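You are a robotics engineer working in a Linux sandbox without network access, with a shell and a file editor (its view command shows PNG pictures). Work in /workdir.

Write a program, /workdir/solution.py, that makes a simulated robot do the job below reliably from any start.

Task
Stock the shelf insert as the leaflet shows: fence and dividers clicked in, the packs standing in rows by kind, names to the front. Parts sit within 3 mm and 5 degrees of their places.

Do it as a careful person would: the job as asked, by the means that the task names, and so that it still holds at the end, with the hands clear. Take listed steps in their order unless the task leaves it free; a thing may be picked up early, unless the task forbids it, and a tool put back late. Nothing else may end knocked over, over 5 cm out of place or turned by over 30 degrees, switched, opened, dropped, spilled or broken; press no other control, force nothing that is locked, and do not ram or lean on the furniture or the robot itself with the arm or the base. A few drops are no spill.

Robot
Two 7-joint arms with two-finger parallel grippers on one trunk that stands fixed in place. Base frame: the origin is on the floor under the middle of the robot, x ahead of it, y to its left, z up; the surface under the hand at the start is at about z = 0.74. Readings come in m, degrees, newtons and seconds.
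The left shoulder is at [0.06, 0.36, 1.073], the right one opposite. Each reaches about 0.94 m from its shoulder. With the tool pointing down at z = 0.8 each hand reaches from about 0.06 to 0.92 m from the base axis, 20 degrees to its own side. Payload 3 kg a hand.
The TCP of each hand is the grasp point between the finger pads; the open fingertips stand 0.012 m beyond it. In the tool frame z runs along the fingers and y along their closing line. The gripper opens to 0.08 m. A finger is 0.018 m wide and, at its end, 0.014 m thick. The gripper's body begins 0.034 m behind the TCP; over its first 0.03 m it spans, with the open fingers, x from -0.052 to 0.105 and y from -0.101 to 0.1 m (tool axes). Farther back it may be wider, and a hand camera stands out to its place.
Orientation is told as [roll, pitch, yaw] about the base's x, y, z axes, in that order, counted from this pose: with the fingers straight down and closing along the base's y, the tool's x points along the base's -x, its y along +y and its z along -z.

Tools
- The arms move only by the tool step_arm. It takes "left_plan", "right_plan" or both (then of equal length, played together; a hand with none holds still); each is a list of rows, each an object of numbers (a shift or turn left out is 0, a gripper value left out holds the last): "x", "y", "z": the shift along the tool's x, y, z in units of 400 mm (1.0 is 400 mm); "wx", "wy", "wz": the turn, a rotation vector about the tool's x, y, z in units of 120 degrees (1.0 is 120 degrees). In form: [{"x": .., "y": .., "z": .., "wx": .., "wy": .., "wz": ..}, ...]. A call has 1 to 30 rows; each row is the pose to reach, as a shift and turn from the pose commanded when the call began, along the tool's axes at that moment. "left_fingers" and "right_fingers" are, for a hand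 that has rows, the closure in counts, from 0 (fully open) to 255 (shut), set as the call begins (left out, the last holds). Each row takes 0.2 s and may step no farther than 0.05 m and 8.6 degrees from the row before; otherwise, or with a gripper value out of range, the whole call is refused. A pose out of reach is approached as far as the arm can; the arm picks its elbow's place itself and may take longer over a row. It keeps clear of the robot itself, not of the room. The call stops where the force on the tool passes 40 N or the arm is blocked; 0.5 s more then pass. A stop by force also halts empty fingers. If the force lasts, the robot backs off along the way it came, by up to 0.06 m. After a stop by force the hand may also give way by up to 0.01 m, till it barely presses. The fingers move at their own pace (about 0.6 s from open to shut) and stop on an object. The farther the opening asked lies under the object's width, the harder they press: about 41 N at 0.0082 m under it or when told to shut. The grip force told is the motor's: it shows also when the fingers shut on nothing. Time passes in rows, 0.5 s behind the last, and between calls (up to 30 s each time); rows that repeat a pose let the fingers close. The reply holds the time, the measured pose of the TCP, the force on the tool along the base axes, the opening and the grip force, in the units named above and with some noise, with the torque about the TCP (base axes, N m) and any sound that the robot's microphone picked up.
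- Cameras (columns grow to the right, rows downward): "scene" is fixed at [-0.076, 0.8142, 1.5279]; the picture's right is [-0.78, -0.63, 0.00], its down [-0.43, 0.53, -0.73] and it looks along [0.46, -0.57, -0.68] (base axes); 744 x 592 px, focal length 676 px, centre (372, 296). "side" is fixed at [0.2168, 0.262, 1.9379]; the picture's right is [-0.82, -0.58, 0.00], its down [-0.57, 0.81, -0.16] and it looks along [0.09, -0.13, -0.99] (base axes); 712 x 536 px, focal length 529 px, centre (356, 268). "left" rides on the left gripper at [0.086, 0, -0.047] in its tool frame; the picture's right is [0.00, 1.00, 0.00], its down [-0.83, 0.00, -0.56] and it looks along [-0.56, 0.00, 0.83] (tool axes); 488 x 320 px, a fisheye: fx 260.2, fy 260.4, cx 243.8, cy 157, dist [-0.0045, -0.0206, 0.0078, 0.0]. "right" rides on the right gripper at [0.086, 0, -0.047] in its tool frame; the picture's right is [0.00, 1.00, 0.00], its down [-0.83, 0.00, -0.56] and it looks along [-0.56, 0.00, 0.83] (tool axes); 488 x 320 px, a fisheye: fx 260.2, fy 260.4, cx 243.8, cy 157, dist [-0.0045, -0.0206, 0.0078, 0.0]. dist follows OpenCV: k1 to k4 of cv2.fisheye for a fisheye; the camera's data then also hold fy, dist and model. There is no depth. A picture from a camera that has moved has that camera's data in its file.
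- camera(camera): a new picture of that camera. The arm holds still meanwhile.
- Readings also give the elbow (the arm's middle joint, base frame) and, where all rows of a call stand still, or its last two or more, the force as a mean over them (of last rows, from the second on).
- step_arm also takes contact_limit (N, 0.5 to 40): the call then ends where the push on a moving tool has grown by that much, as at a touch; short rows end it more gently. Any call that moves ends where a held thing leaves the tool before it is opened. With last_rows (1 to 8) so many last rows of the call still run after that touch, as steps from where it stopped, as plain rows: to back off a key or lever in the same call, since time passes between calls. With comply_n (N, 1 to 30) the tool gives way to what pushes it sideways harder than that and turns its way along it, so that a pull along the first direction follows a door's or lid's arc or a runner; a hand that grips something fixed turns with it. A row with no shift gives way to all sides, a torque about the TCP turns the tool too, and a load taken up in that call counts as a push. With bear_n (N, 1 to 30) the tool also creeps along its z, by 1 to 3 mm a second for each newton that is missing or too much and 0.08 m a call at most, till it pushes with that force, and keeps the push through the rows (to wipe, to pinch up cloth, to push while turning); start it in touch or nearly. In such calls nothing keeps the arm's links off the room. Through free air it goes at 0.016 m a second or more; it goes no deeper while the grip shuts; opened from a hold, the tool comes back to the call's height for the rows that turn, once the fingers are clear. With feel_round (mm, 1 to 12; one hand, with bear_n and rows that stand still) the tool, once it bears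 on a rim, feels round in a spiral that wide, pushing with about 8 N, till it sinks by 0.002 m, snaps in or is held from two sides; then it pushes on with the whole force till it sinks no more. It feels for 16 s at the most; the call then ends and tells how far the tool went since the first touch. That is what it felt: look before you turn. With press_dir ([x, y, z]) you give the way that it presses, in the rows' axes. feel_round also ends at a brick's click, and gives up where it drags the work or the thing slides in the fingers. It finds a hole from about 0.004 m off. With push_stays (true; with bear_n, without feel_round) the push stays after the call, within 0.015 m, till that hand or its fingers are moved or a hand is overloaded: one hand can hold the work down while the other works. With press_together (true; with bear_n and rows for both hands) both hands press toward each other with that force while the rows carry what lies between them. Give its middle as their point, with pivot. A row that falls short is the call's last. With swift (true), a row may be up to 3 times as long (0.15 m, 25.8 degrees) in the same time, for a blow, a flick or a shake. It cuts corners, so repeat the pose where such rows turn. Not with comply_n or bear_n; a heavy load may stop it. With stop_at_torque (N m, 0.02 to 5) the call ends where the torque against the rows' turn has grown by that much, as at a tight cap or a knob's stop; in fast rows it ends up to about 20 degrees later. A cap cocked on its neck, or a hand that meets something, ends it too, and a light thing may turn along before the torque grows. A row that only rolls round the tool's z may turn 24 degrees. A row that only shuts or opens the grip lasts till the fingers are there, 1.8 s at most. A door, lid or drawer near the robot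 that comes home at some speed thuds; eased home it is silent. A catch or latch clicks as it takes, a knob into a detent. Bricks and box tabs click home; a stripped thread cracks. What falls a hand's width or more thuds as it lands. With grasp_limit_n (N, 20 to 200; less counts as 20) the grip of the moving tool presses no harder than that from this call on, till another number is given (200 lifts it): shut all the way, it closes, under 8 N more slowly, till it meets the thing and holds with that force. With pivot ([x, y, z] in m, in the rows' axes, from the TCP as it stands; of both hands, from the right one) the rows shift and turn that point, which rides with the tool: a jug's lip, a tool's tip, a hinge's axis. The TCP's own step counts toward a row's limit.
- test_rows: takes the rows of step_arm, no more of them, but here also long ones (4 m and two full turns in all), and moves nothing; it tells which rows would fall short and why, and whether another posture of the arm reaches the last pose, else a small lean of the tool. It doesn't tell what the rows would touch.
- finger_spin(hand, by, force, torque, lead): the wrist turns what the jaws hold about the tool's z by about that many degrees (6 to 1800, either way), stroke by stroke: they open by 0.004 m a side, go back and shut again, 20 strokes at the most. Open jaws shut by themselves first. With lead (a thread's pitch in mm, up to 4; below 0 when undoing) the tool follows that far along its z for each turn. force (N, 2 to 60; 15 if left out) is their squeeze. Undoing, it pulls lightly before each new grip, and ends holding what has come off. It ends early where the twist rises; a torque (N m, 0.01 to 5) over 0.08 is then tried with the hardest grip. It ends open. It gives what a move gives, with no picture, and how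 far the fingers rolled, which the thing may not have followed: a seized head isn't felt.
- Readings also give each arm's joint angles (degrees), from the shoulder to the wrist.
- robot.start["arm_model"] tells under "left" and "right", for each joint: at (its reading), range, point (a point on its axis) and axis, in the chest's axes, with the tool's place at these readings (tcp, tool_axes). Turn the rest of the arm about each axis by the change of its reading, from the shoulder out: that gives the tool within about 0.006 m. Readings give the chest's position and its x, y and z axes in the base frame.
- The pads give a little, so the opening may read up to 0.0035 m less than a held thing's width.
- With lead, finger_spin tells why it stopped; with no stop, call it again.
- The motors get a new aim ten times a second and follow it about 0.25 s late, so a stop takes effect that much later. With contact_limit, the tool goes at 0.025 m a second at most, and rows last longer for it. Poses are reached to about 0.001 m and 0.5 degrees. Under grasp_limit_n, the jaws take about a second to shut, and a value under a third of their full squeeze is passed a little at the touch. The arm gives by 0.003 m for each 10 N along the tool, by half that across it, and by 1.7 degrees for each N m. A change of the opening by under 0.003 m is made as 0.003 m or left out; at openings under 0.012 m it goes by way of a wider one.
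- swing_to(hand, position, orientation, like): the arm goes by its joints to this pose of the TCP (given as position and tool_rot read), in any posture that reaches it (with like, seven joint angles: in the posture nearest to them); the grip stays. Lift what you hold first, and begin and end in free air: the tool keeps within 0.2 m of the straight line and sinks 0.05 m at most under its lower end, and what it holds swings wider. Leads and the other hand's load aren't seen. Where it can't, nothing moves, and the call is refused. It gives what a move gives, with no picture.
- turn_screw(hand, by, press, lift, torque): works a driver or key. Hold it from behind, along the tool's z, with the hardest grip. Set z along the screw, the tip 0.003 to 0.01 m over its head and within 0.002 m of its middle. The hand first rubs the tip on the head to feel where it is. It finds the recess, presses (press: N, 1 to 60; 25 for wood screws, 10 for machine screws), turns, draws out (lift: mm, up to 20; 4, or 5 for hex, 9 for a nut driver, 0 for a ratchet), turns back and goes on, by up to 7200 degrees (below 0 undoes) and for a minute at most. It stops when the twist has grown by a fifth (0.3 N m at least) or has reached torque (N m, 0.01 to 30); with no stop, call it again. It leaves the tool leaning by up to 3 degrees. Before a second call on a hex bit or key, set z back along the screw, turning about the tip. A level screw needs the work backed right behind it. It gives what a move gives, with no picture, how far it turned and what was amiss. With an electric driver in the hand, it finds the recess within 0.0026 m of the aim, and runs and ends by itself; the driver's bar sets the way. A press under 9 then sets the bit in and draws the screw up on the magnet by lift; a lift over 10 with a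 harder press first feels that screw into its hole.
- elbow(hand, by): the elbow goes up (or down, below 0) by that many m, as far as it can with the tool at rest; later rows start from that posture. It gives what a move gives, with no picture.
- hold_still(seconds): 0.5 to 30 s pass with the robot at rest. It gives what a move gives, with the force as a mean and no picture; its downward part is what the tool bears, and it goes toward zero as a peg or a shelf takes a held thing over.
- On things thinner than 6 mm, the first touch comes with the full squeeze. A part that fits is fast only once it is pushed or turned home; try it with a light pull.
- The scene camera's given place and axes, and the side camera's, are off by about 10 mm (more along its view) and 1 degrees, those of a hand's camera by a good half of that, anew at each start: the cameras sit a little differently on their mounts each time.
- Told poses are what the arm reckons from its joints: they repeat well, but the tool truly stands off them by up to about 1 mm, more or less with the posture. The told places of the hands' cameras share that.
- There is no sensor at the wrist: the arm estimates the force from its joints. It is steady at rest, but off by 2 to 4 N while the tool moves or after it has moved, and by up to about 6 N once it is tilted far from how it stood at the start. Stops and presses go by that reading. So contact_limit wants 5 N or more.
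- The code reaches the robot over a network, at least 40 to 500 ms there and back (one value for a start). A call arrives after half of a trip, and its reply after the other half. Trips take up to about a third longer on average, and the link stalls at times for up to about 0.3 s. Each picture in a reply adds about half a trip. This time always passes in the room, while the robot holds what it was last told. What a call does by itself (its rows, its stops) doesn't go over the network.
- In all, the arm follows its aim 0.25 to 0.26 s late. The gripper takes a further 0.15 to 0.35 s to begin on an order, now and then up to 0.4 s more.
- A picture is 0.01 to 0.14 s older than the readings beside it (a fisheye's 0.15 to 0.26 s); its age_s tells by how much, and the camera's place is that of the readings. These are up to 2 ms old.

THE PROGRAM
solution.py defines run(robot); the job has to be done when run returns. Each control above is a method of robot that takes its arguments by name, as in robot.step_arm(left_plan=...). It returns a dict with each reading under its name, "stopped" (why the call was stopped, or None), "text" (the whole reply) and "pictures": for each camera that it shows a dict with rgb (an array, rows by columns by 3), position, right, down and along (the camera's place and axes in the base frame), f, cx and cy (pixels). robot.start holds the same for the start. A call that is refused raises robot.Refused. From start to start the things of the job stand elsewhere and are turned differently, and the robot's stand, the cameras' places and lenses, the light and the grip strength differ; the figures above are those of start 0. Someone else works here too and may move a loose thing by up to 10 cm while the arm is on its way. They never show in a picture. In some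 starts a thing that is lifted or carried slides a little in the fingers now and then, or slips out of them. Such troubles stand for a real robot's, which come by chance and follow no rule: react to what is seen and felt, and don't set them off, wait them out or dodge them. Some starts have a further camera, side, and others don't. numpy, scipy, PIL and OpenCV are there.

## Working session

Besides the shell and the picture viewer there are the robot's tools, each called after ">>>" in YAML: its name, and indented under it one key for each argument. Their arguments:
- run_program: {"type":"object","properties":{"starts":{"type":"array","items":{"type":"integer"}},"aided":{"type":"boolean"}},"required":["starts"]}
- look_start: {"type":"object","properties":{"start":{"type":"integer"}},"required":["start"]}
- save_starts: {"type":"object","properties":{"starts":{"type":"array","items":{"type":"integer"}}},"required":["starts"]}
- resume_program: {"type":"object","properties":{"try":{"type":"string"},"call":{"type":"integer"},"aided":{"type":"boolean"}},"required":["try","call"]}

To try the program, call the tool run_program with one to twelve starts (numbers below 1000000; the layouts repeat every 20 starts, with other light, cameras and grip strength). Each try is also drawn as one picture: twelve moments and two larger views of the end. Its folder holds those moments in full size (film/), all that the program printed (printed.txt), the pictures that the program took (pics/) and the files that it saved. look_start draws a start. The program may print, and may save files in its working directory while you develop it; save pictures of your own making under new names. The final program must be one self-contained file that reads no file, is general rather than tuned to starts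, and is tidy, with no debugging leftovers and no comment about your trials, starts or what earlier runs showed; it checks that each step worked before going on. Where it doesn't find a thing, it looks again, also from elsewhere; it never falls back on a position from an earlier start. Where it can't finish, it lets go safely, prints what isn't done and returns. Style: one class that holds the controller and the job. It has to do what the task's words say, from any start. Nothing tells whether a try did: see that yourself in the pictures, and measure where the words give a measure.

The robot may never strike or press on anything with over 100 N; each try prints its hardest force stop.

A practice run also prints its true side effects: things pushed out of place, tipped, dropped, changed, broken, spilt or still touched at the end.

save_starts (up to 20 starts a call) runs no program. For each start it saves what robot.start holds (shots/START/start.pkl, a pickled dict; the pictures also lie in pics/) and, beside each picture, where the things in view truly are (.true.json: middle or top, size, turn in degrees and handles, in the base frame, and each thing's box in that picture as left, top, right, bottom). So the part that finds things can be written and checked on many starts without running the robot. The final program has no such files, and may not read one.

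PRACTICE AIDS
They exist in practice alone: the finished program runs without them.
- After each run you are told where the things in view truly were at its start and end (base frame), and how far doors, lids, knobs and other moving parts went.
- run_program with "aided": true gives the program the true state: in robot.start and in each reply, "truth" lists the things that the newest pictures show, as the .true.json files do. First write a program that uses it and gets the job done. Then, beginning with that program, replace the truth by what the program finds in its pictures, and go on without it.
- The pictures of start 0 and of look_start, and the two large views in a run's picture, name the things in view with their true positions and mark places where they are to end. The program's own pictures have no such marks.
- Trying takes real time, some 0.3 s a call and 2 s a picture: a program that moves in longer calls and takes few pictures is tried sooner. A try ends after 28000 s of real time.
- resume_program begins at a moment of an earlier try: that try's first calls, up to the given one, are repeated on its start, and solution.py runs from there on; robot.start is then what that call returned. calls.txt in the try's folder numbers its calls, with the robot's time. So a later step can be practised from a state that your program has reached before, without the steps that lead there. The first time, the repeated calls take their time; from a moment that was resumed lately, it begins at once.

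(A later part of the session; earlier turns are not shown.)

```bash
cd /workdir; cat src/a_head.py src/b_geom.py
```

```text
"""Stock the shelf insert: click in the fence and the dividers, then stand the packs in their lanes.

Every thing is described once, as coloured boxes with a print.  That description serves to find the
things in the hand cameras' pictures, to measure their poses and to keep the hands clear of them.
A pose is a 4 x 4 matrix.  A thing's x runs along its length, its front looks along -y, its z is up.
"""
from itertools import islice, product
from types import SimpleNamespace

import cv2
import numpy as np
from scipy import ndimage
from scipy.spatial import ConvexHull, cKDTree
from scipy.spatial.transform import Rotation

TABLE_Z = 0.74
SIDES = {'left': 1, 'right': -1}
SHOULDER = np.array((0.06, 0.36, 1.073))
PARKED_JOINTS = (-20, -30, 0, 125, 0, 80, -20)
DOWN = np.diag((-1.0, 1.0, -1.0, 1.0))  # the tool with its fingers straight down
TIP = 0.012  # how far the fingertips stand beyond the TCP
CAMERA_AT, CAMERA_TILT = (0.086, 0, -0.047), 34.2
SAFE_Z = TABLE_Z + 0.105  # nothing that stands on the table or in the insert, but the leaflet, is as high

# Pictures for the first survey: the point looked at (y toward the hand's side), distance, tilt and yaw.
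SURVEY = [((0.5, 0.55), 0.42, 25, 80), ((0.5, 0.33), 0.42, 25, 80), ((0.45, 0.45), 0.42, 15, 0),
          ((0.68, 0.3), 0.44, 28, 0), ((0.5, 0.5), 0.42, 15, -90), ((0.5, 0.25), 0.42, 15, -90),
          ((0.55, 0), 0.42, 15, -90), ((0.5, 0), 0.42, 20, 0)]
# Pictures of the insert that calibrate a hand's camera: distance, tilt and yaw.
ORBIT = [(0.3, 20, 45), (0.26, 45, 0), (0.3, 5, 0), (0.25, 34, -45), (0.26, 34, -90), (0.3, 10, -90), (0.28, 45, -135)]

STEPS = ('fence', 'divider', 'day', 'night', 'liner')
BLADES, SOFT = ('fence', 'divider'), ('day', 'night')
COUNTS = {'fence': 1, 'liner': 4, 'night': 3, 'day': 5, 'divider': 2}

# Colours as lit from above.  'any' stands for what cannot be foretold.
COLOURS = {
    'table': (130, 99, 69), 'white': (210, 208, 202), 'teal': (86, 128, 132), 'slate': (64, 70, 80),
    'orange': (212, 132, 94), 'maroon': (102, 59, 64), 'lilac': (172, 157, 188), 'indigo': (80, 66, 116),
    'red': (138, 50, 42), 'any': (1, 255, 1),
}
ANY = len(COLOURS) - 1
FADED = 0.6  # how far the colour around a print passes for the print's own, as in glare or from afar

TONE_WEIGHTS = (1, 1, 0.4)
EDGE_SHARES = {'day': 0.42, 'night': 0.33}  # soft packs keep less closely to their model's edges
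MATCH = 0.7  # the least correlation by which a pack's face is known

FLOOR, GROOVE = 0.014, 0.008  # heights of the insert's floor and grooves
BLADE, FOOT = 0.004, 0.006  # thicknesses of the blade and the foot of fence and dividers
HOVER = 0.05  # how far back from a grip the hand takes its last look
RELEASE = 0.006  # how much wider than a thing the fingers open to let it go
LEANS = (0, *range(-2, -13, -1), *range(3, 13, 3))  # degrees by which a pack may lean forward as it is set down
# In m and degrees: a pack is at its place; it is as close to it as the task asks; it needs no correction.
NEARLY, ALLOWED, EXACTLY = (0.012, 12), (0.003, 5), (0.0015, 2.8)
PRESS = {True: 0.0048, False: 0.0028}  # how far the fingers press on a soft or a rigid thing to slide it
LOST_MOTION = 0.0003  # how far they then go beyond its place
SLIDING_GAP = 0.03  # how far apart the fingers are then
NEIGHBOURHOOD = 0.15  # how far around a thing others may be in the hand's way
LYING = 97  # degrees by which a fence or divider has rolled when it lies on its side
HANDOVER_AT = (0.52, 0, 1.05)
ROUNDS = 110  # how many steps the job may take
# Shifts, along and across, that are tried in turn when a fence or divider does not go into its groove.
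SEARCH = [(0, 0), (-0.0016, 0), (0.0016, 0), (-0.0032, 0), (0.0032, 0), (0, 0.0016), (0, -0.0016)]

# The lanes: offset along the insert's x and distance from pack to pack.
LANES = {'day': (-0.114, 0.0411), 'night': (0, 0.0672), 'liner': (0.114, 0.0512)}

# How freely a thing may move along x, y, z and about them.
FREE, LEVEL = np.ones(6), np.array((1, 1, 0, 0, 0, 1))

# The room that a finger, from its pad, and the rest of the hand take up: boxes in the tool's axes, in mm.
FINGER = [(-9, 9, 0, 14.5, 8, 12), (-9, 9, 0, 16.5, 3, 8), (-9, 9, 0, 18.5, -2, 3), (-9, 9, 0, 20, -6, -2),
          (-11, 11, 2, 26, -34, -6)]
BODY = [(-52, 105, -101, 101, -110, -34), (-65, 65, -65, 65, -300, -110)]

# Boxes of each kind of thing: colour, (x from, to, y from, to, z from, to) and bevel, in mm.
SHAPES = {
    'insert': [('white', (-173, 173, -124.5, 124.5, 0, 8), 0), ('white', (-173, 173, -124.5, -101.5, 0, 14), 0),
               ('white', (-173, 173, 120.5, 124.5, 0, 42), 0), ('white', (-173, -169, -101.5, 124.5, 0, 30), 0),
               ('white', (169, 173, -101.5, 124.5, 0, 30), 0), ('white', (-169, -66.5, -82.5, 121, 0, 14), 0),
               ('white', (-48, 48, -82.5, 121, 0, 14), 0), ('white', (66.5, 169, -82.5, 121, 0, 14), 0)],
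    'leaflet': [('white', (-210, 210, -77, 77, -133, 133), 0)],  # a wedge: its front leans back
    'fence': [('red', (-168, 168, -2, 2, -18, 18), 0), ('red', (-168, 168, -8, 8, -18, -12), 0)],
    'divider': [('slate', (-100.5, 100.5, -2, 2, -26, 26), 0), ('slate', (-100.5, 100.5, -8, 8, -26, -20), 0)],
    'day': [('white', (-45.5, 45.5, -17, 17, -39.5, 39.5), (4, 3, 2))],
    'night': [('orange', (-44, 44, -27.5, 27.5, -39.5, 39.5), (4, 3, 2))],
    'liner': [('lilac', (-47, 47, -22.5, 22.5, -34, 34), 0)],
    'finger': [('any', (-11, 11, -1, 16, -8, 13), 0), ('any', (-12, 12, 4, 28, -40, -6), 0)],
    'hand': [('any', box, 0) for box in BODY],
}

# A face's outward normal and the two directions, right and up, in which its print is given.
FACES = {'top': ((0, 0, 1), (1, 0, 0), (0, 1, 0)), 'bottom': ((0, 0, -1), (1, 0, 0), (0, -1, 0)),
         'front': ((0, -1, 0), (1, 0, 0), (0, 0, 1)), 'back': ((0, 1, 0), (-1, 0, 0), (0, 0, 1)),
         'left': ((-1, 0, 0), (0, -1, 0), (0, 0, 1)), 'right': ((1, 0, 0), (0, 1, 0), (0, 0, 1))}
# Outlines of the letters, each of height 1: x0, y0, x1, y1, ...; a second outline is a hole.
LETTERS = {
    'D': [(0, 0, .32, 0, .45, .06, .5, .2, .5, .8, .45, .94, .32, 1, 0, 1), (.2, .18, .3, .18, .3, .82, .2, .82)],
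    'A': [(0, 0, .2, 0, .22, .24, .33, .24, .35, 0, .55, 0, .45, 1, .1, 1)],
    'Y': [(.16, 0, .36, 0, .36, .38, .52, 1, .33, 1, .26, .7, .19, 1, 0, 1, .16, .38)],
    'N': [(0, 0, .5, 0, .5, 1, 0, 1)],
    'I': [(0, 0, .19, 0, .19, 1, 0, 1)],
    'G': [(.1, 0, .5, 0, .5, .88, .38, 1, .12, 1, 0, .85, 0, .12)],
    'H': [(0, 0, .19, 0, .19, .43, .31, .43, .31, 0, .5, 0, .5, 1, .31, 1, .31, .6, .19, .6, .19, 1, 0, 1)],
    'T': [(.13, 0, .32, 0, .32, .82, .45, .82, .45, 1, 0, 1, 0, .82, .13, .82)],
}

# Prints, in mm: face, colour and an outline, a rectangle (left, bottom, right, top) or a word with its rectangle.
PRINTS = {
    'insert': [('top', 'teal', (-158.8, -122.5, -69.2, -104.5)), ('top', 'orange', (-44.8, -122.5, 44.8, -104.5)),
               ('top', 'indigo', (69.2, -122.5, 158.8, -104.5))],
    'day': [('top', 'teal', (-60, -20, -35, -20, -16.7, 20, -60, 20)), ('top', 'teal', (-9.8, -10, 23.3, 10.8), 'DAY'),
            ('front', 'teal', (-60, -45, -34, -45, -16, 45, -60, 45)), ('front', 'teal', (-11.3, 7.5, 27.6, 32), 'DAY')],
    'night': [('top', 'white', (-18.5, -1.8, 18.5, 14), 'NIGHT'), ('front', 'white', (-25, -2.4, 25.5, 19.5), 'NIGHT'),
              ('top', 'maroon', (-50, -35, 50, -35, 50, -8, 39, -11, 30, -12, 20, -10.5, 8, -7, 0, -6.2, -8, -7,
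                                 -20, -10.5, -30, -12, -39, -11, -50, -8)),
              ('front', 'maroon', (-50, -45, 50, -45, 50, -12, 39, -14.5, 30, -16, 20, -14.3, 8, -10, 0, -8.7, -8, -10,
                                   -20, -14.3, -30, -16, -39, -14.5, -50, -12)),
              ('left', 'maroon', (-35, -45, 35, -12)), ('right', 'maroon', (-35, -45, 35, -12))],
    'liner': [('top', 'indigo', (-50, -9, 50, 9)), ('front', 'indigo', (-50, -40, 50, -6.8)),
              ('left', 'indigo', (-30, -40, 30, -6.8)), ('right', 'indigo', (-30, -40, 30, -6.8))],
}


class Stocker:
    """The controller of the two arms and the job."""

    def __init__(self, robot):
        self.robot, self.reading, self.heard = robot, robot.start, ''
        self.random = np.random.default_rng(0)
        self.palette = np.float32(list(COLOURS.values()))
        self.models = {kind: self.build_model(boxes, PRINTS.get(kind, ()), kind == 'leaflet')
                       for kind, boxes in SHAPES.items()}
        self.finger_skin = np.vstack([self.skin(box, 4) for box in FINGER])
        self.body_skin = np.vstack([self.skin(box, spacing) for box, spacing in zip(BODY, (9, 16))])
        self.mount, self.footing, self.balance = dict.fromkeys(SIDES, np.eye(4)), dict.fromkeys(SIDES, np.eye(4)), {}
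        self.table, self.things, self.last_seen = None, [], np.array((0.5, 0, TABLE_Z))
        self.held, self.parked, self.setbacks = None, set(), 0
        self.searched, self.anchored, self.inspected = True, True, False

    # ------------------------------------------------------------------ geometry

    @staticmethod
    def pose(at=(0, 0, 0), turn=(0, 0, 0)):
        """The pose at a point, turned by so many degrees about x, then y, then z."""
        out = np.eye(4)
        out[:3, :3] = Rotation.from_euler('xyz', turn, degrees=True).as_matrix()
        out[:3, 3] = at
        return out

    @staticmethod
    def nudged(pose, step):
        """The pose shifted by step[:3] and turned about its origin by the rotation vector step[3:]."""
        out = pose.copy()
        out[:3, :3] = cv2.Rodrigues(np.array(step[3:], float))[0] @ pose[:3, :3]
        out[:3, 3] += step[:3]
        return out

    def raised(self, pose, by):
        return self.nudged(pose, (0, 0, by, 0, 0, 0))

    @staticmethod
    def between(start, end):
        """The step that nudges one pose into another."""
        return np.r_[end[:3, 3] - start[:3, 3], Rotation.from_matrix(end[:3, :3] @ start[:3, :3].T).as_rotvec()]

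    @staticmethod
    def apply(pose, points):
        return points @ pose[:3, :3].T + pose[:3, 3]

    @staticmethod
    def unit(vectors):
        return vectors / (np.linalg.norm(vectors, axis=-1, keepdims=True) + 1e-12)

    @staticmethod
    def outlines(numbers, word=None):
        """The outlines of one entry of PRINTS, each with whether it is a hole."""
        points = np.reshape(numbers, (-1, 2)) / 1000
        if len(points) > 2:
            return [(points, False)]
        low, high = points
        if word is None:
            return [(np.array([low, (high[0], low[1]), high, (low[0], high[1])]), False)]
        out, width = [], 0
        for letter in word:
            shapes = [np.reshape(shape, (-1, 2)) + (width, 0) for shape in LETTERS[letter]]
            out += [(shape, index > 0) for index, shape in enumerate(shapes)]
            width = shapes[0][:, 0].max() + (0.01 if letter == 'A' else 0.07)
        return [(low + shape / (width - 0.07, 1) * (high - low), hole) for shape, hole in out]

    def build_model(self, boxes, prints, wedge):
        """Planes, print maps, edge points and coloured surface points of a thing."""
        names = list(COLOURS)
        model = SimpleNamespace(parts=[], prints={}, base=names.index(boxes[0][0]))
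        segments, corners = [], []
        for colour, box, bevel in boxes:
            points = np.array(list(product(*np.reshape(box, (3, 2))))) / 1000
            inward = -np.sign(points - points.mean(0)) * bevel / 1000
            points = np.unique(np.vstack([points + inward * (1 - axis) for axis in np.eye(3)]), axis=0)
            points = points[(points[:, 1] > 0) | (points[:, 2] < 0)] if wedge else points
            hull = ConvexHull(points)
            model.parts.append((np.unique(hull.equations.round(7) + 0.0, axis=0), names.index(colour)))
            corners.append(points)
            for one, others in enumerate(hull.neighbors):
                segments += [points[np.intersect1d(hull.simplices[one], hull.simplices[other])] for other in others
                             if other > one and not np.allclose(hull.equations[one], hull.equations[other])]
        model.corners = np.vstack(corners)
        model.low, model.high = model.corners.min(0), model.corners.max(0)
        model.radius = np.linalg.norm(model.corners, axis=1).max()
        hull = ConvexHull(model.corners)
        sides, side = np.unique(hull.equations[:, :3].round(5) + 0.0, axis=0, return_inverse=True)
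        spans = np.diff(model.corners[hull.simplices], axis=1)
        areas = np.bincount(side.ravel(), np.linalg.norm(np.cross(spans[:, 0], spans[:, 1]), axis=1))
        model.soles = self.unit(sides[areas > 0.22 * areas.max()])  # outward normals of the sides that it can rest on
        spacing = max(0.003, model.radius / 30)

        def along(pairs):
            spans = [(a, b, int(np.linalg.norm(b - a) / spacing + 0.6)) for a, b in pairs]
            return np.array([np.r_[a + (b - a) * (i + 0.5) / n, self.unit(b - a)] for a, b, n in spans for i in range(n)])

        edges = [along(segments)]
        for face, colour, *outline in prints:
            normal, right, up = np.array(FACES[face], float)
            sheet = model.prints.setdefault(face, np.full((720, 720), 255, np.uint8))
            for shape, hole in self.outlines(*outline):
                cv2.fillPoly(sheet, [np.int32((shape * 2000 + 360) * 16)], 255 if hole else names.index(colour), shift=4)
                ring = shape @ (right, up) + normal
                rim = along(zip(ring, np.roll(ring, 1, 0)))
                depth, facing, _ = self.hit(model, rim[:, :3], np.tile(-normal, (len(rim), 1)))
                rim[:, :3] -= normal * np.minimum(depth, 2)[:, None]
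                edges.append(rim[facing @ normal > 0.9])
        model.edges = np.vstack(edges)

        surface = []
        cell = max(0.004, np.sqrt(np.prod(np.sort(model.high - model.low)[1:]) / 400))
        for normal, right, up in np.array(list(FACES.values()), float):
            ticks = []
            for axis in right, up:
                first, last = sorted((model.low @ axis, model.high @ axis))
                count = int((last - first) / cell) | 1
                ticks.append(first + (last - first) * (np.arange(count) + 0.5) / count)
            origins = np.array(list(product(*ticks))) @ (right, up) + normal
            depth, facing, colour = self.hit(model, origins, np.tile(-normal, (len(origins), 1)))
            met = np.isfinite(depth)
            surface.append(np.c_[origins[met] - normal * depth[met, None], facing[met], colour[met]])
        surface = self.random.permutation(np.vstack(surface))
        model.points, model.normals, model.tints = surface[:, :3], surface[:, 3:6], surface[:, 6].astype(int)
        return model

    @staticmethod
    def hit(model, origin, rays):
        """Where rays, given in a model's own axes, meet it: distance, surface normal and colour."""
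        depth, normal, colour = np.full(len(rays), np.inf), np.zeros((len(rays), 3)), np.zeros(len(rays), int)
        for planes, tint in model.parts:
            slope = rays @ planes[:, :3].T + 1e-12
            reach = -(origin @ planes[:, :3].T + planes[:, 3]) / slope
            entries = np.where(slope < 0, reach, -np.inf)
            enter = entries.max(1)
            nearer = (enter < np.where(slope > 0, reach, np.inf).min(1)) & (enter > 0) & (enter < depth)
            depth[nearer], normal[nearer], colour[nearer] = enter[nearer], planes[entries[nearer].argmax(1), :3], tint
        for face, sheet in model.prints.items():
            outward, right, up = FACES[face]
            on = np.flatnonzero(normal @ outward > 0.7)
            spots = np.broadcast_to(origin, rays.shape)[on] + rays[on] * depth[on, None]
            ink = sheet[np.int32(spots @ up * 2000 + 360.5), np.int32(spots @ right * 2000 + 360.5)]
            colour[on[ink < 255]] = ink[ink < 255]
        return depth, normal, colour

    def trace(self, eye, rays, things):
        """What rays from a point meet first: distance, index of the thing (-1: the table), upward facing and colour."""
        depth = (eye[2] - TABLE_Z) / np.maximum(-rays[:, 2], 1e-3)
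        which, upward, colour = np.full(len(rays), -1), np.ones(len(rays)), np.zeros(len(rays), int)
        for index, thing in enumerate(things):
            offset, axes = thing.pose[:3, 3] - eye, thing.pose[:3, :3]
            gap = offset @ offset - thing.model.radius ** 2
            near = np.flatnonzero(rays @ offset > (np.sqrt(gap) if gap > 0 else -np.inf))
            if len(near):
                distance, normal, tint = self.hit(thing.model, -offset @ axes, rays[near] @ axes)
                first = distance < depth[near]
                near = near[first]
                depth[near], which[near], colour[near] = distance[first], index, tint[first]
                upward[near] = normal[first] @ axes[2]
        return depth, which, upward, colour

    def clearance(self, points, things):
        """How far each point stays from the table and from the things."""
        gap = points[:, 2] - TABLE_Z
        for thing in things:
            local = (points - thing.pose[:3, 3]) @ thing.pose[:3, :3]
            near = np.flatnonzero(((local > thing.model.low - 0.04) & (local < thing.model.high + 0.04)).all(1))
            for planes, _ in thing.model.parts:
                gap[near] = np.minimum(gap[near], (local[near] @ planes[:, :3].T + planes[:, 3]).max(1))
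        return gap

    # ------------------------------------------------------------------ cameras

    def camera(self, view):
        """The pose from which a view was taken, with the measured errors of the arm and of the camera's mount."""
        return self.footing[view.hand] @ view.told @ self.mount[view.hand]

    @staticmethod
    def project(lens, points):
        """Pixels of points given in the axes of a fisheye camera."""
        radius = np.hypot(points[..., 0], points[..., 1]) + 1e-9
        angle = np.minimum(np.arctan2(radius, points[..., 2]), 1.4)
        k, square = lens['dist'], angle * angle
        scale = angle * (1 + square * (k[0] + square * (k[1] + square * (k[2] + square * k[3])))) / radius
        return np.stack([points[..., 0] * scale * lens['f'] + lens['cx'],
                         points[..., 1] * scale * lens['fy'] + lens['cy']], -1)

    def pixels(self, view, points):
        return self.project(view.lens, self.apply(np.linalg.inv(self.camera(view)), points))

    def rays(self, view, pixels):
        """Directions, in the base frame, in which pixels look."""
        lens, k = view.lens, view.lens['dist']
        flat = (pixels - (lens['cx'], lens['cy'])) / (lens['f'], lens['fy'])
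        angle = radius = np.linalg.norm(flat, axis=1)
        for _ in range(4):
            angle = radius / np.polyval([*k[::-1], 1], angle * angle)
        return np.c_[self.unit(flat) * np.sin(angle)[:, None], np.cos(angle)] @ self.camera(view)[:3, :3].T
```

```bash
cd /workdir; cat src/c_see.py
```

```text
    @staticmethod
    def tones(logarithms):
        """Two colour ratios, which shade does not change, and the brightness."""
        return logarithms @ np.array([[1, 0, 1 / 3], [-1, -1, 1 / 3], [0, 1, 1 / 3]], np.float32)

    def develop(self, hand, picture, hands):
        """Make a view of a picture: balance it by the table's colour and rate each pixel for each colour."""
        told = np.eye(4)
        told[:3] = np.transpose([picture[key] for key in ('right', 'down', 'along', 'position')])
        view = SimpleNamespace(hand=hand, told=told, lens=picture, hands=hands)
        rgb = cv2.GaussianBlur(picture['rgb'].astype(np.float32), (0, 0), 0.6)
        small = cv2.GaussianBlur(rgb, (0, 0), 0.7)[::2, ::2]
        palette = self.tones(np.log(self.palette + 6))
        if hand not in self.balance:
            warmth = np.log((small[..., 0] + 6) / (small[..., 2] + 6))
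            self.balance[hand] = self.palette[0] / np.median(small[warmth > np.percentile(warmth, 75)], 0)
        for _ in range(4):
            seen = self.tones(np.log(small * self.balance[hand] + 6))
            table = (np.abs(seen - palette[0]) < (0.08, 0.12, 0.8)).all(2)
            if table.mean() > 0.03:
                self.balance[hand] = self.palette[0] / np.median(small[table], 0)
        view.rgb, view.tones = rgb * self.balance[hand], seen
        apart = seen[:, :, None] - palette
        apart[..., 2] = np.maximum(np.abs(apart[..., 2] + 0.3) - 0.6, 0) * 0.5
        cost = (apart ** 2).sum(3) / (2 * 0.06 ** 2)
        odds = np.exp(cost.min(2, keepdims=True) - cost)
        odds /= odds.sum(2, keepdims=True)
        view.odds = cv2.GaussianBlur(odds, (0, 0), 0.7)
        view.pixels = np.indices(small.shape[:2])[::-1].reshape(2, -1).T * 2.0
        view.depth = np.full(small.shape[:2], np.inf)
        return view

    def hand_parts(self, tool, opening):
        """A hand's body and fingers as things that hide others or stand in the way."""
        fingers = [('finger', tool @ self.pose(turn=(0, 0, turn)) @ self.pose((0, opening / 2, 0))) for turn in (0, 180)]
        return [SimpleNamespace(kind=kind, model=self.models[kind], pose=pose) for kind, pose in [('hand', tool), *fingers]]

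    @staticmethod
    def inside(view, pixels, margin=4):
        """Which pixels lie in the picture, whose corners are dark."""
        middle = np.array(view.rgb.shape[1::-1]) / 2
        off = np.abs(pixels - middle)
        return ((off[..., 0] < middle[0] - margin) & (off[..., 1] < middle[1] - margin)
                & (off[..., 0] + off[..., 1] < 0.92 * middle.sum() - margin))

    def explain(self, views, but=None):
        """Note for each pixel how far away the known things, but one, lie and how well they account for its colour."""
        for view in views:
            things = [thing for thing in self.things + view.hands if thing is not but]
            eye, rays = self.camera(view)[:3, 3], self.rays(view, view.pixels)
            depth, which, _, colour = self.trace(eye, rays, things)
            odds, row = view.odds.reshape(len(rays), -1), np.arange(len(rays))
            base = np.array([thing.model.base for thing in things] + [0])[which]
            known = odds[row, colour] + FADED * odds[row, base] * (colour != base)
            spots = eye[:2] + rays[:, :2] * depth[:, None]
            beyond = (which < 0) & ((spots < self.table[0]) | (spots > self.table[1])).any(1)
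            mottled = np.array([thing.kind in ('leaflet', 'finger', 'hand') for thing in things] + [False])
            known[beyond | mottled[which]] = 0.7
            colour[beyond | mottled[which]] = ANY
            view.depth, view.known, view.colour = (part.reshape(view.odds.shape[:2]) for part in (depth, known, colour))

    def lookup(self, view, points):
        """For points in a camera's axes: their cells in the view's maps and whether nothing known hides them."""
        pixels = self.project(view.lens, points)
        shown = self.inside(view, pixels)
        cells = np.int32(pixels * shown[..., None] / 2 + 0.5)
        cells = cells[..., 1], cells[..., 0]
        distance = np.sqrt(np.einsum('...i,...i', points, points))
        return cells, shown & (distance < view.depth[cells] + 0.006), distance

    def rate(self, model, poses, views, count=None):
        """Rate poses of a model in the explained views.

        For each: how much more it explains (gain), how well its colours agree, how much of it shows, and how much
        shows against another colour (contrast).
        """
        points, normals, tints = model.points[:count], model.normals[:count], model.tints[:count]
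        rarity = (np.bincount(model.tints)[tints] / len(model.tints)) ** -0.5
        sums = np.zeros((4, len(poses)))
        for view in views:
            local = np.float32(np.linalg.inv(self.camera(view)) @ poses)
            axes = local[:, :3, :3].transpose(0, 2, 1)
            spots = np.float32(points) @ axes + local[:, None, :3, 3]
            cells, shown, distance = self.lookup(view, spots)
            facing = np.maximum(-np.einsum('...i,...i', np.float32(normals) @ axes, spots), 0) / distance
            weight = shown * facing * rarity * (0.3 / distance) / rarity.sum()
            odds = view.odds[(*cells, tints)] + FADED * view.odds[(*cells, model.base)] * (tints != model.base)
            sums += [(weight * part).sum(1) for part in (odds - view.known[cells], odds, 1, view.colour[cells] != tints)]
        return SimpleNamespace(gain=sums[0], agreement=sums[1] / (sums[2] + 1e-9), shown=sums[2], contrast=sums[3])

    def rating(self, thing, views):
        """The rating of a thing at its pose."""
        return SimpleNamespace(**{key: row[0] for key, row in vars(self.rate(thing.model, thing.pose[None], views)).items()})

    def evolve(self, model, poses, views, spread, rounds=7):
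        """The pose that explains the views best, bred from first guesses in steps of about the given spread."""
        for step in range(rounds + 1):
            gain = self.rate(model, poses, views, 150 + 60 * step).gain
            lowest = (poses[:, 2, :3] @ model.corners.T).min(1) + poses[:, 2, 3]
            best = poses[np.argsort((lowest < TABLE_Z - 0.004) - gain)[:max(2, 24 >> step // 2)]]
            steps = self.random.normal(size=(240, 6)) * spread * 0.7 ** step * self.random.uniform(0.3, 1, (240, 1))
            steps[:len(best)] = 0
            poses = best[np.arange(240) % len(best)]
            poses[:, :3, :3] = Rotation.from_rotvec(steps[:, 3:]).as_matrix() @ poses[:, :3, :3]
            poses[:, :3, 3] += steps[:, :3]
        return best[0]

    def match_edges(self, thing, view, reach):
        """Look across the thing's visible edges, by up to reach pixels, for the colour steps that belong there."""
        points = self.apply(thing.pose, thing.model.edges[:, :3])
        at = self.pixels(view, points)
        run = self.pixels(view, points + thing.model.edges[:, 3:] @ thing.pose[:3, :3].T * 0.001) - at
        eye = self.camera(view)[:3, 3]
        distance = np.linalg.norm(points - eye, axis=1)
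        slant = np.linalg.norm(run, axis=1) * distance / (0.001 * view.lens['f'])
        use = np.flatnonzero(self.inside(view, at, reach + 3) & (slant > 0.3))
        run = self.unit(run[use])
        across = run[:, ::-1] * (1, -1)
        scene = [other for other in self.things + view.hands if other is not thing] + [thing]
        rays = self.rays(view, np.vstack([at[use] - 0.2 * across, at[use] + 0.2 * across]))
        depth, which, upward, colour = (part.reshape(2, -1) for part in self.trace(eye, rays, scene))
        light = 0.65 + 0.35 * np.maximum(upward, 0)
        shaded = np.array([other.kind == 'insert' and other is not thing for other in scene] + [False])[which]
        shaded &= (colour[0] == colour[1]) & (light[::-1] > 0.85)  # a white face shows against the insert's shade
        real = (((colour[0] != colour[1]) | shaded.any(0)) & (colour != ANY).all(0) & (which == len(scene) - 1).any(0)
                & (np.abs(depth.min(0) - distance[use]) < 0.0025))
        use, run, across = use[real], run[real], across[real]
        if not len(use):
            return np.zeros((0, 3)), np.zeros((0, 2)), np.zeros((0, 2)), 0
        lit = (self.palette[colour] * (light * (1 - 0.35 * shaded))[..., None])[:, real]
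        expected = self.tones(np.log(lit[1] + 6) - np.log(lit[0] + 6)) * TONE_WEIGHTS

        offsets = np.arange(-reach - 3, reach + 3.1, 0.5)
        line = at[use, None] + across[:, None] * offsets[:, None]
        profile = np.mean([cv2.remap(view.rgb, np.float32(line + side * run[:, None]), None, cv2.INTER_CUBIC,
                                     borderMode=cv2.BORDER_REPLICATE) for side in (-0.8, 0, 0.8)], 0)
        slope = (ndimage.gaussian_filter1d(profile, 1, axis=1, order=1)
                 / (ndimage.gaussian_filter1d(profile, 6, axis=1, mode='nearest') + 8))
        slope = self.tones(slope) * TONE_WEIGHTS
        fitting = np.einsum('nsc,nc->ns', slope, self.unit(expected))
        response = fitting - 0.4 * np.sqrt(np.maximum((slope ** 2).sum(2) - fitting ** 2, 0))
        peaks = (fitting >= np.roll(fitting, 1, 1)) & (fitting > np.roll(fitting, -1, 1)) & (np.abs(offsets) <= reach)
        best = (response * peaks / (1 + (offsets / reach) ** 2)).argmax(1).clip(1, len(offsets) - 2)
        row = np.arange(len(use))
        before, top, after = (fitting[row, best + shift] for shift in (-1, 0, 1))
        offset = offsets[best] + 0.25 * (before - after) / (before - 2 * top + after - 1e-9)
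        found = peaks[row, best] & (response[row, best] > 0.01 + 0.02 * np.linalg.norm(expected, axis=1))
        return thing.model.edges[use[found], :3], (at[use] + across * offset[:, None])[found], across[found], len(use)

    def edge_misses(self, pose, views, matches):
        """By how many pixels the edges of a thing at a pose miss their matches in the views."""
        return np.concatenate([((self.pixels(view, self.apply(pose, points)) - at) * across).sum(1)
                               for view, (points, at, across, _) in zip(views, matches)])

    @staticmethod
    def solve(misses, slack, tolerance):
        """Robust least squares: the parameters, each expected within its slack, that bring the misses to zero."""
        value = np.zeros(len(slack))
        base = misses(value)
        slopes = np.transpose([(misses(row * 1e-5) - base) / 1e-5 for row in np.eye(len(slack))]) * slack
        for width in tolerance * np.array([4, 2, 1, 1, 1, 1]):
            weighted = slopes.T / (1 + ((base + slopes @ value) / width) ** 2) / 25
            value = -np.linalg.solve(weighted @ slopes + np.eye(len(slack)), weighted @ base)
        return value * slack, base + slopes @ value

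    def fit(self, thing, views, freedom):
        """Move the thing onto its edges in the views.  Gives the share of them that fit."""
        for reach in 4, 2.5, 2:
            matches = [self.match_edges(thing, view, reach) for view in views]
            if sum(len(match[0]) for match in matches) < 15:
                return 0
            step, left = self.solve(lambda step: self.edge_misses(self.nudged(thing.pose, step), views, matches),
                                    freedom * np.repeat((0.02, 0.3), 3), max(0.5, reach / 4))
            thing.pose = self.nudged(thing.pose, step)
        return (np.abs(left) < 1.5).sum() / sum(match[3] for match in matches)

    def calibrate(self, hand, views, thing):
        """Find how a hand's camera truly sits from how it sees a thing that stands still."""
        for reach in 9, 6, 4, 3, 2, 2:
            matches = [self.match_edges(thing, view, reach) for view in views]
            mount, pose = self.mount[hand], thing.pose

            def misses(step):
                self.mount[hand] = mount @ self.nudged(np.eye(4), step[:6])
                thing.pose = self.nudged(pose, step[6:])
                return self.edge_misses(thing.pose, views, matches)

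            step, left = self.solve(misses, 0.02 * np.r_[FREE, LEVEL], max(0.5, reach / 4))
            misses(step)
        return (np.abs(left) < 1.5).sum() / (sum(match[3] for match in matches) + 1)

    def resting(self, kind):
        """The pose of a thing that stands as it should on the table's plane."""
        return self.pose((0, 0, TABLE_Z - self.models[kind].low[2]))

    def best_views(self, views, point, count):
        """The views that show the surroundings of a point largest."""
        around = point + np.array(list(product((-0.03, 0.03), (-0.03, 0.03), (0.02,))))
        sizes = []
        for view in views:
            _, shown, distance = self.lookup(view, self.apply(np.linalg.inv(self.camera(view)), around))
            sizes.append((shown / distance).sum())
        return [views[index] for index in np.argsort(sizes)[::-1][:count] if sizes[index] > 0]

    def shows_face(self, thing):
        """Whether a soft pack is best measured by the face that looks up: if upright, or white in the white insert."""
        return thing.pose[2, 2] > 0.999 or thing.kind == 'day' and abs(thing.pose[2, 1]) > 0.999 and self.in_insert(thing.pose)

    def match_face(self, thing, views, slack=0.012, turns=np.arange(-9, 9.1, 0.75)):
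        """Shift and turn a level pack to where the face that looks up matches the explained views best.

        Gives how well it does.  A top is known by its print, a larger face also by the shade around it.
        """
        model, pitch = thing.model, 0.0005
        face = max(FACES, key=lambda face: thing.pose[2, :3] @ FACES[face][0])
        frame = np.eye(4)
        frame[:3, :3] = np.roll(FACES[face], -1, 0).T
        half = np.abs(model.high @ frame[:3, :3])
        reach = half[:2] + (-0.003 if face == 'top' else 0.005)
        along, across = (np.arange(-count, count + 1) for count in np.int32(reach / pitch))
        ink = model.prints.get(face, np.full((720, 720), 255))[360 + across[:, None], 360 + along]
        around = np.maximum(np.abs(across[:, None]) * pitch - half[1], np.abs(along) * pitch - half[0]) > -0.001
        colours = self.palette[np.where((ink < 255) & ~around, ink, model.base)] * np.float32(1 - 0.4 * around)[..., None]
        pattern = cv2.GaussianBlur(self.tones(np.log(colours + 6)) * np.float32(TONE_WEIGHTS), (0, 0), 1.5)

        more = round(slack / pitch)
        grid = np.stack(np.meshgrid(*(np.arange(ticks[0] - more, ticks[-1] + more + 1) * pitch for ticks in (along, across)),
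                                    half[2]), -1)[:, :, 0]
        points, flat, total = self.apply(thing.pose @ frame, grid), 0, 0
        for view in views:
            local = self.apply(np.linalg.inv(self.camera(view)), points)
            _, shown, distance = self.lookup(view, local)
            weight = (shown * np.maximum(self.camera(view)[2, 3] - points[..., 2], 0) ** 2 / distance ** 4)[..., None]
            colours = cv2.remap(view.rgb, np.float32(self.project(view.lens, local)), None, cv2.INTER_LINEAR)
            flat, total = flat + weight * self.tones(np.log(colours + 6)), total + weight
        mean = flat.sum((0, 1)) / (total.sum() + 1e-9)
        flat = np.float32((flat + mean * 1e-6) / (total + 1e-6) * TONE_WEIGHTS)

        size = flat.shape[1::-1]
        warps = [cv2.getRotationMatrix2D((np.array(size) - 1) / 2, float(turn), 1) for turn in turns]
        scores = np.array([cv2.matchTemplate(cv2.warpAffine(flat, warp, size, borderMode=cv2.BORDER_REPLICATE), pattern,
                                             cv2.TM_CCOEFF_NORMED) for warp in warps])
        near_best = np.maximum(scores - scores.max() + 0.01, 0)
        patches = ndimage.label(near_best, np.ones((3, 3, 3)))[0]
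        turn, row, column = ndimage.center_of_mass(near_best, patches, patches.flat[scores.argmax()])
        thing.pose = (thing.pose @ frame @ self.pose(turn=(0, 0, np.interp(turn, range(len(turns)), turns)))
                      @ self.pose(((column - more) * pitch, (row - more) * pitch, 0)) @ np.linalg.inv(frame))
        return scores.max()

    def levelled(self, thing, pose):
        """A pose turned so that the side of the thing that looks down most is level."""
        soles = thing.model.soles @ pose[:3, :3].T
        return self.nudged(pose, (0, 0, 0, *Rotation.align_vectors([(0, 0, -1)], [soles[soles[:, 2].argmin()]])[0].as_rotvec()))

    def settled(self, thing, pose, slack=0.012):
        """The pose near a given one in which a thing would rest flat on the table or in the insert, or None."""
        if thing.kind not in STEPS:
            return pose
        if (thing.model.soles @ pose[2, :3]).min() > -0.97:
            return None
        pose = self.levelled(thing, pose)
        floors = [0] if not self.in_insert(pose) else [FLOOR] if thing.kind in LANES else [GROOVE, FLOOR]
        gap = min((self.apply(pose, thing.model.corners)[:, 2].min() - TABLE_Z - floor for floor in floors), key=abs)
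        return self.raised(pose, -gap) if abs(gap) < slack else None

    def trial(self, thing, views, pose, freedom, spread, doubt):
        """Fit a thing from one guess, which is off by about spread, and judge how well the views bear that out."""
        if spread:
            pose = self.evolve(thing.model, pose[None], views, freedom * np.repeat((spread, spread * 10), 3))
        thing.pose = pose
        share = self.fit(thing, views, freedom)
        found, (read, due) = self.rating(thing, views), self.read_print(thing.model, thing.pose, views)
        found.pose, found.mark = thing.pose, share - doubt
        found.seen = found.shown > 0.03 and found.gain > 0.15 * found.contrast and found.agreement > 0.5
        found.sure = (found.seen and found.gain > 0.08 * found.shown and found.agreement > 0.55 and read > 0.2 * due - 1e-6
                      and share > EDGE_SHARES.get(thing.kind, 0.62))
        found.marks = (round(found.gain / (found.contrast + 1e-9), 2), round(found.agreement, 2), round(share, 2), round(found.shown, 2), round(read / (due + 1e-9), 2), doubt)
        return found

    def measure(self, thing, views):
        """Bring a thing from about the right pose to where the explained views show it, at rest if that suits them.

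        Gives the best trial, which tells whether the thing is seen there, and whether that is sure.
        """
        start, rest, trials = thing.pose, self.settled(thing, thing.pose), []

        def best():
            shown = max(trial.shown for trial in trials) + 1e-9
            return max(trials, key=lambda trial: trial.mark + trial.gain / shown)

        def attempt(pose, freedom, spread, doubt):
            if pose is not None:
                trials.append(self.trial(thing, views, pose, freedom, spread, doubt))

        attempt(rest, LEVEL, 0, 0)
        attempt(rest, LEVEL, 0.005, 0.03)
        if not any(trial.sure for trial in trials):
            attempt(rest, LEVEL, 0.016, 0.06)
        if thing.kind in BLADES and (start[2, 2] < 0.999 or not any(trial.sure for trial in trials)):
            heading = np.degrees(np.arctan2(start[1, 0], start[0, 0]))
            for roll in 0, LYING, -LYING:
                attempt(self.settled(thing, self.pose(start[:3, 3], (roll, 0, heading)), 0.03), LEVEL, 0.007, 0.03)
        if trials and thing.kind in BLADES:
            for pose in [best().pose @ self.pose((shift, 0, 0)) for shift in (-0.016, -0.008, 0.008, 0.016)]:
                attempt(pose, LEVEL, 0, 0.02)
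        if thing.kind in STEPS and not any(trial.sure and trial.gain > 0.4 * trial.contrast for trial in trials):
            attempt(start, FREE, 0, 0.3)
            attempt(start, FREE, 0.006, 0.33)
            attempt(self.settled(thing, thing.pose), LEVEL, 0.002, 0.06)
        found = best()
        for thing.pose in (found.pose, rest) if thing.kind in SOFT else ():
            if thing.pose is not None and self.shows_face(thing) and (score := self.match_face(thing, views)) > MATCH:
                found.pose, found.seen, found.marks = thing.pose, True, found.marks + (round(float(score), 2),)
                break
        thing.pose, thing.marks = found.pose, found.marks
        return found

    def read_print(self, model, pose, views):
        """How much of a model's print the views show at a pose, and how much they would if it were there."""
        ink = self.tones(np.log(self.palette[model.tints] + 6)) * TONE_WEIGHTS
        inner = (np.abs(model.points) > model.high - 0.005).sum(1) == 1
        read = due = 0
        for view in views:
            local = np.linalg.inv(self.camera(view)) @ pose
            spots = self.apply(local, model.points)
            cells, shown, distance = self.lookup(view, spots)
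            facing = -((model.normals @ local[:3, :3].T) * spots).sum(1) / distance
            for normal, _, _ in FACES.values():
                on = shown & inner & (facing > 0.3) & (model.normals @ normal > 0.95)
                if on.sum() > 20:
                    pattern = ink[on] - ink[on].mean(0)
                    weight = (facing[on] * 0.3 / distance[on]).mean() / 100
                    read += weight * (pattern * view.tones[cells][on] * TONE_WEIGHTS).sum()
                    due += weight * (pattern ** 2).sum()
        return read, due

    def orient(self, thing, views, level):
        """Of the poses in which a pack has the same outline, take the one whose print suits the views best.

        Gives the margin by which it does.
        """
        if thing.kind not in LANES:
            return np.inf
        turns = ((0, 0, 0), (0, 0, 180), (180, 0, 0), (0, 180, 0))[:2 if level else 4]
        poses = [thing.pose @ self.pose(turn=turn) for turn in turns]
        marks = [np.dot(self.read_print(thing.model, pose, views), (1, -0.35)) for pose in poses]
        marks[0] += thing.margin
        thing.pose = poses[np.argmax(marks)]
        return np.ptp(np.sort(marks)[-2:])

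    def new_thing(self, kind, pose):
        """A thing on the map; its margin tells how sure it is which way it faces."""
        return SimpleNamespace(kind=kind, model=self.models[kind], pose=pose, margin=0, clicked=False,
                               tries=0, slides=0)

    def guesses(self, kind, views, level):
        """Rough poses for a thing of a kind where the views show its colour unexplained, the likeliest first."""
        model, rest, freedom = self.models[kind], self.resting(kind), LEVEL if level else FREE
        heights = [rest[2, 3]] if level else TABLE_Z + np.arange(0.01, 0.14, 0.014)
        grid = np.stack(np.meshgrid(*(np.arange(*ends, 0.01) for ends in self.table.T), heights, indexing='ij'), -1)
        width = np.sqrt(np.prod((model.high - model.low)[:2]))
        untried, known = np.ones(grid.shape[:3]), None
        while True:
            if known != len(self.things):
                known = len(self.things)
                self.explain(views)
                votes, count = np.zeros((2, *untried.shape))
                for view in views:
                    cells, shown, _ = self.lookup(view, self.apply(np.linalg.inv(self.camera(view)), grid))
                    votes += shown * cv2.blur(np.maximum(view.odds[..., model.base] - view.known, 0), (3, 3))[cells]
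                    count += shown
                evidence = ndimage.gaussian_filter(votes / (count + 1), (width * 30, width * 30, 0.7))
            cell = np.unravel_index((evidence * untried).argmax(), untried.shape)
            if evidence[cell] * untried[cell] < 0.04:
                return
            untried[np.linalg.norm(grid - grid[cell], axis=-1) < 0.7 * width] = 0
            near = self.best_views(views, grid[cell], 6)
            poses = np.tile(rest, (1000 if level else 4000, 1, 1))
            turns = Rotation.from_euler('z', self.random.uniform(0, 360, (len(poses), 1)), degrees=True)
            if not level:
                sides = Rotation.create_group('O')[self.random.integers(24, size=len(poses))]
                leans = self.random.normal(size=(len(poses), 3)) * self.random.choice((0, 0.4), (len(poses), 1))
                turns = turns * Rotation.from_rotvec(leans) * sides
            poses[:, :3, :3] = turns.as_matrix() @ rest[:3, :3]
            spread = model.radius / 6
            poses[:, :3, 3] = grid[cell] + self.random.normal(size=(len(poses), 3)) * spread * (1, 1, not level)
            pose = self.evolve(model, poses, near, freedom * np.repeat((spread, 0.15), 3), 4)
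            thing = self.new_thing(kind, pose)
            self.orient(thing, views, level)
            thing.trial = self.measure(thing, near)
            self.orient(thing, views, level)
            self.log2(kind, level, thing.trial.sure, thing.pose[:3, 3].round(3), thing.marks, evidence[cell].round(2))
            yield thing

    def find_insert(self, hand, views):
        """Find the insert: the white thing whose edges agree best in all views, once the camera is calibrated on it."""
        found = []
        for guess, turn in product(list(islice(self.guesses('insert', views, True), 3)), (0, 180)):
            insert = self.new_thing('insert', guess.pose @ self.pose(turn=(0, 0, turn)))
            found.append((self.calibrate(hand, views, insert), insert))
            self.log2('insert', found[-1][0], True, insert.pose[:3, 3].round(3), (0,0,0), turn)
            self.mount[hand] = np.eye(4)
        if not found:
            raise RuntimeError('the insert was not found')
        return max(found, key=lambda pair: pair[0])[1]

    def find_leaflet(self, views):
        guesses = islice(self.guesses('leaflet', views, True), 4)
        self.things += sorted(guesses, key=lambda guess: guess.trial.gain / (guess.trial.shown + 0.05) + guess.trial.mark)[-1:]

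    def rests(self, thing):
        """Whether a thing could be where it seems to: it neither hangs in the air nor sticks in another."""
        return abs(self.room([thing.pose], np.vstack((thing.model.corners, thing.model.points)), self.but(thing))) < 0.012

    def missing(self, kind):
        return COUNTS[kind] - sum(thing.kind == kind for thing in self.things)

    def search(self, views, last=False):
        """Look in the views for the things whose places are not known: first standing, then lying anyhow.

        If there are no more views to be had, take the best guesses even if they are not sure.
        """
        doubtful = []
        for level, kind in product((True, False), COUNTS):
            if self.missing(kind):
                for thing in islice(self.guesses(kind, views, level), self.missing(kind) + 4):
                    if self.rests(thing):
                        (self.things if thing.trial.sure else doubtful).append(thing)
                    if not self.missing(kind):
                        break
        for thing in sorted(doubtful, key=lambda thing: -thing.trial.gain) if last else ():
            if self.missing(thing.kind) and thing.trial.seen:
                self.things.append(thing)
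                self.remeasure(thing, self.best_views(views, thing.pose[:3, 3], 6))

    def find_table(self, views):
        """The rectangle that the table's top covers."""
        spots = []
        for view in views:
            eye, rays = self.camera(view)[:3, 3], self.rays(view, view.pixels[view.odds[..., 0].ravel() > 0.9])
            rays = rays[rays[:, 2] < -0.5]
            spots.append(eye[:2] + rays[:, :2] * (TABLE_Z - eye[2]) / rays[:, 2:])
        self.table = np.percentile(np.vstack(spots), (0.1, 99.9), axis=0)
```

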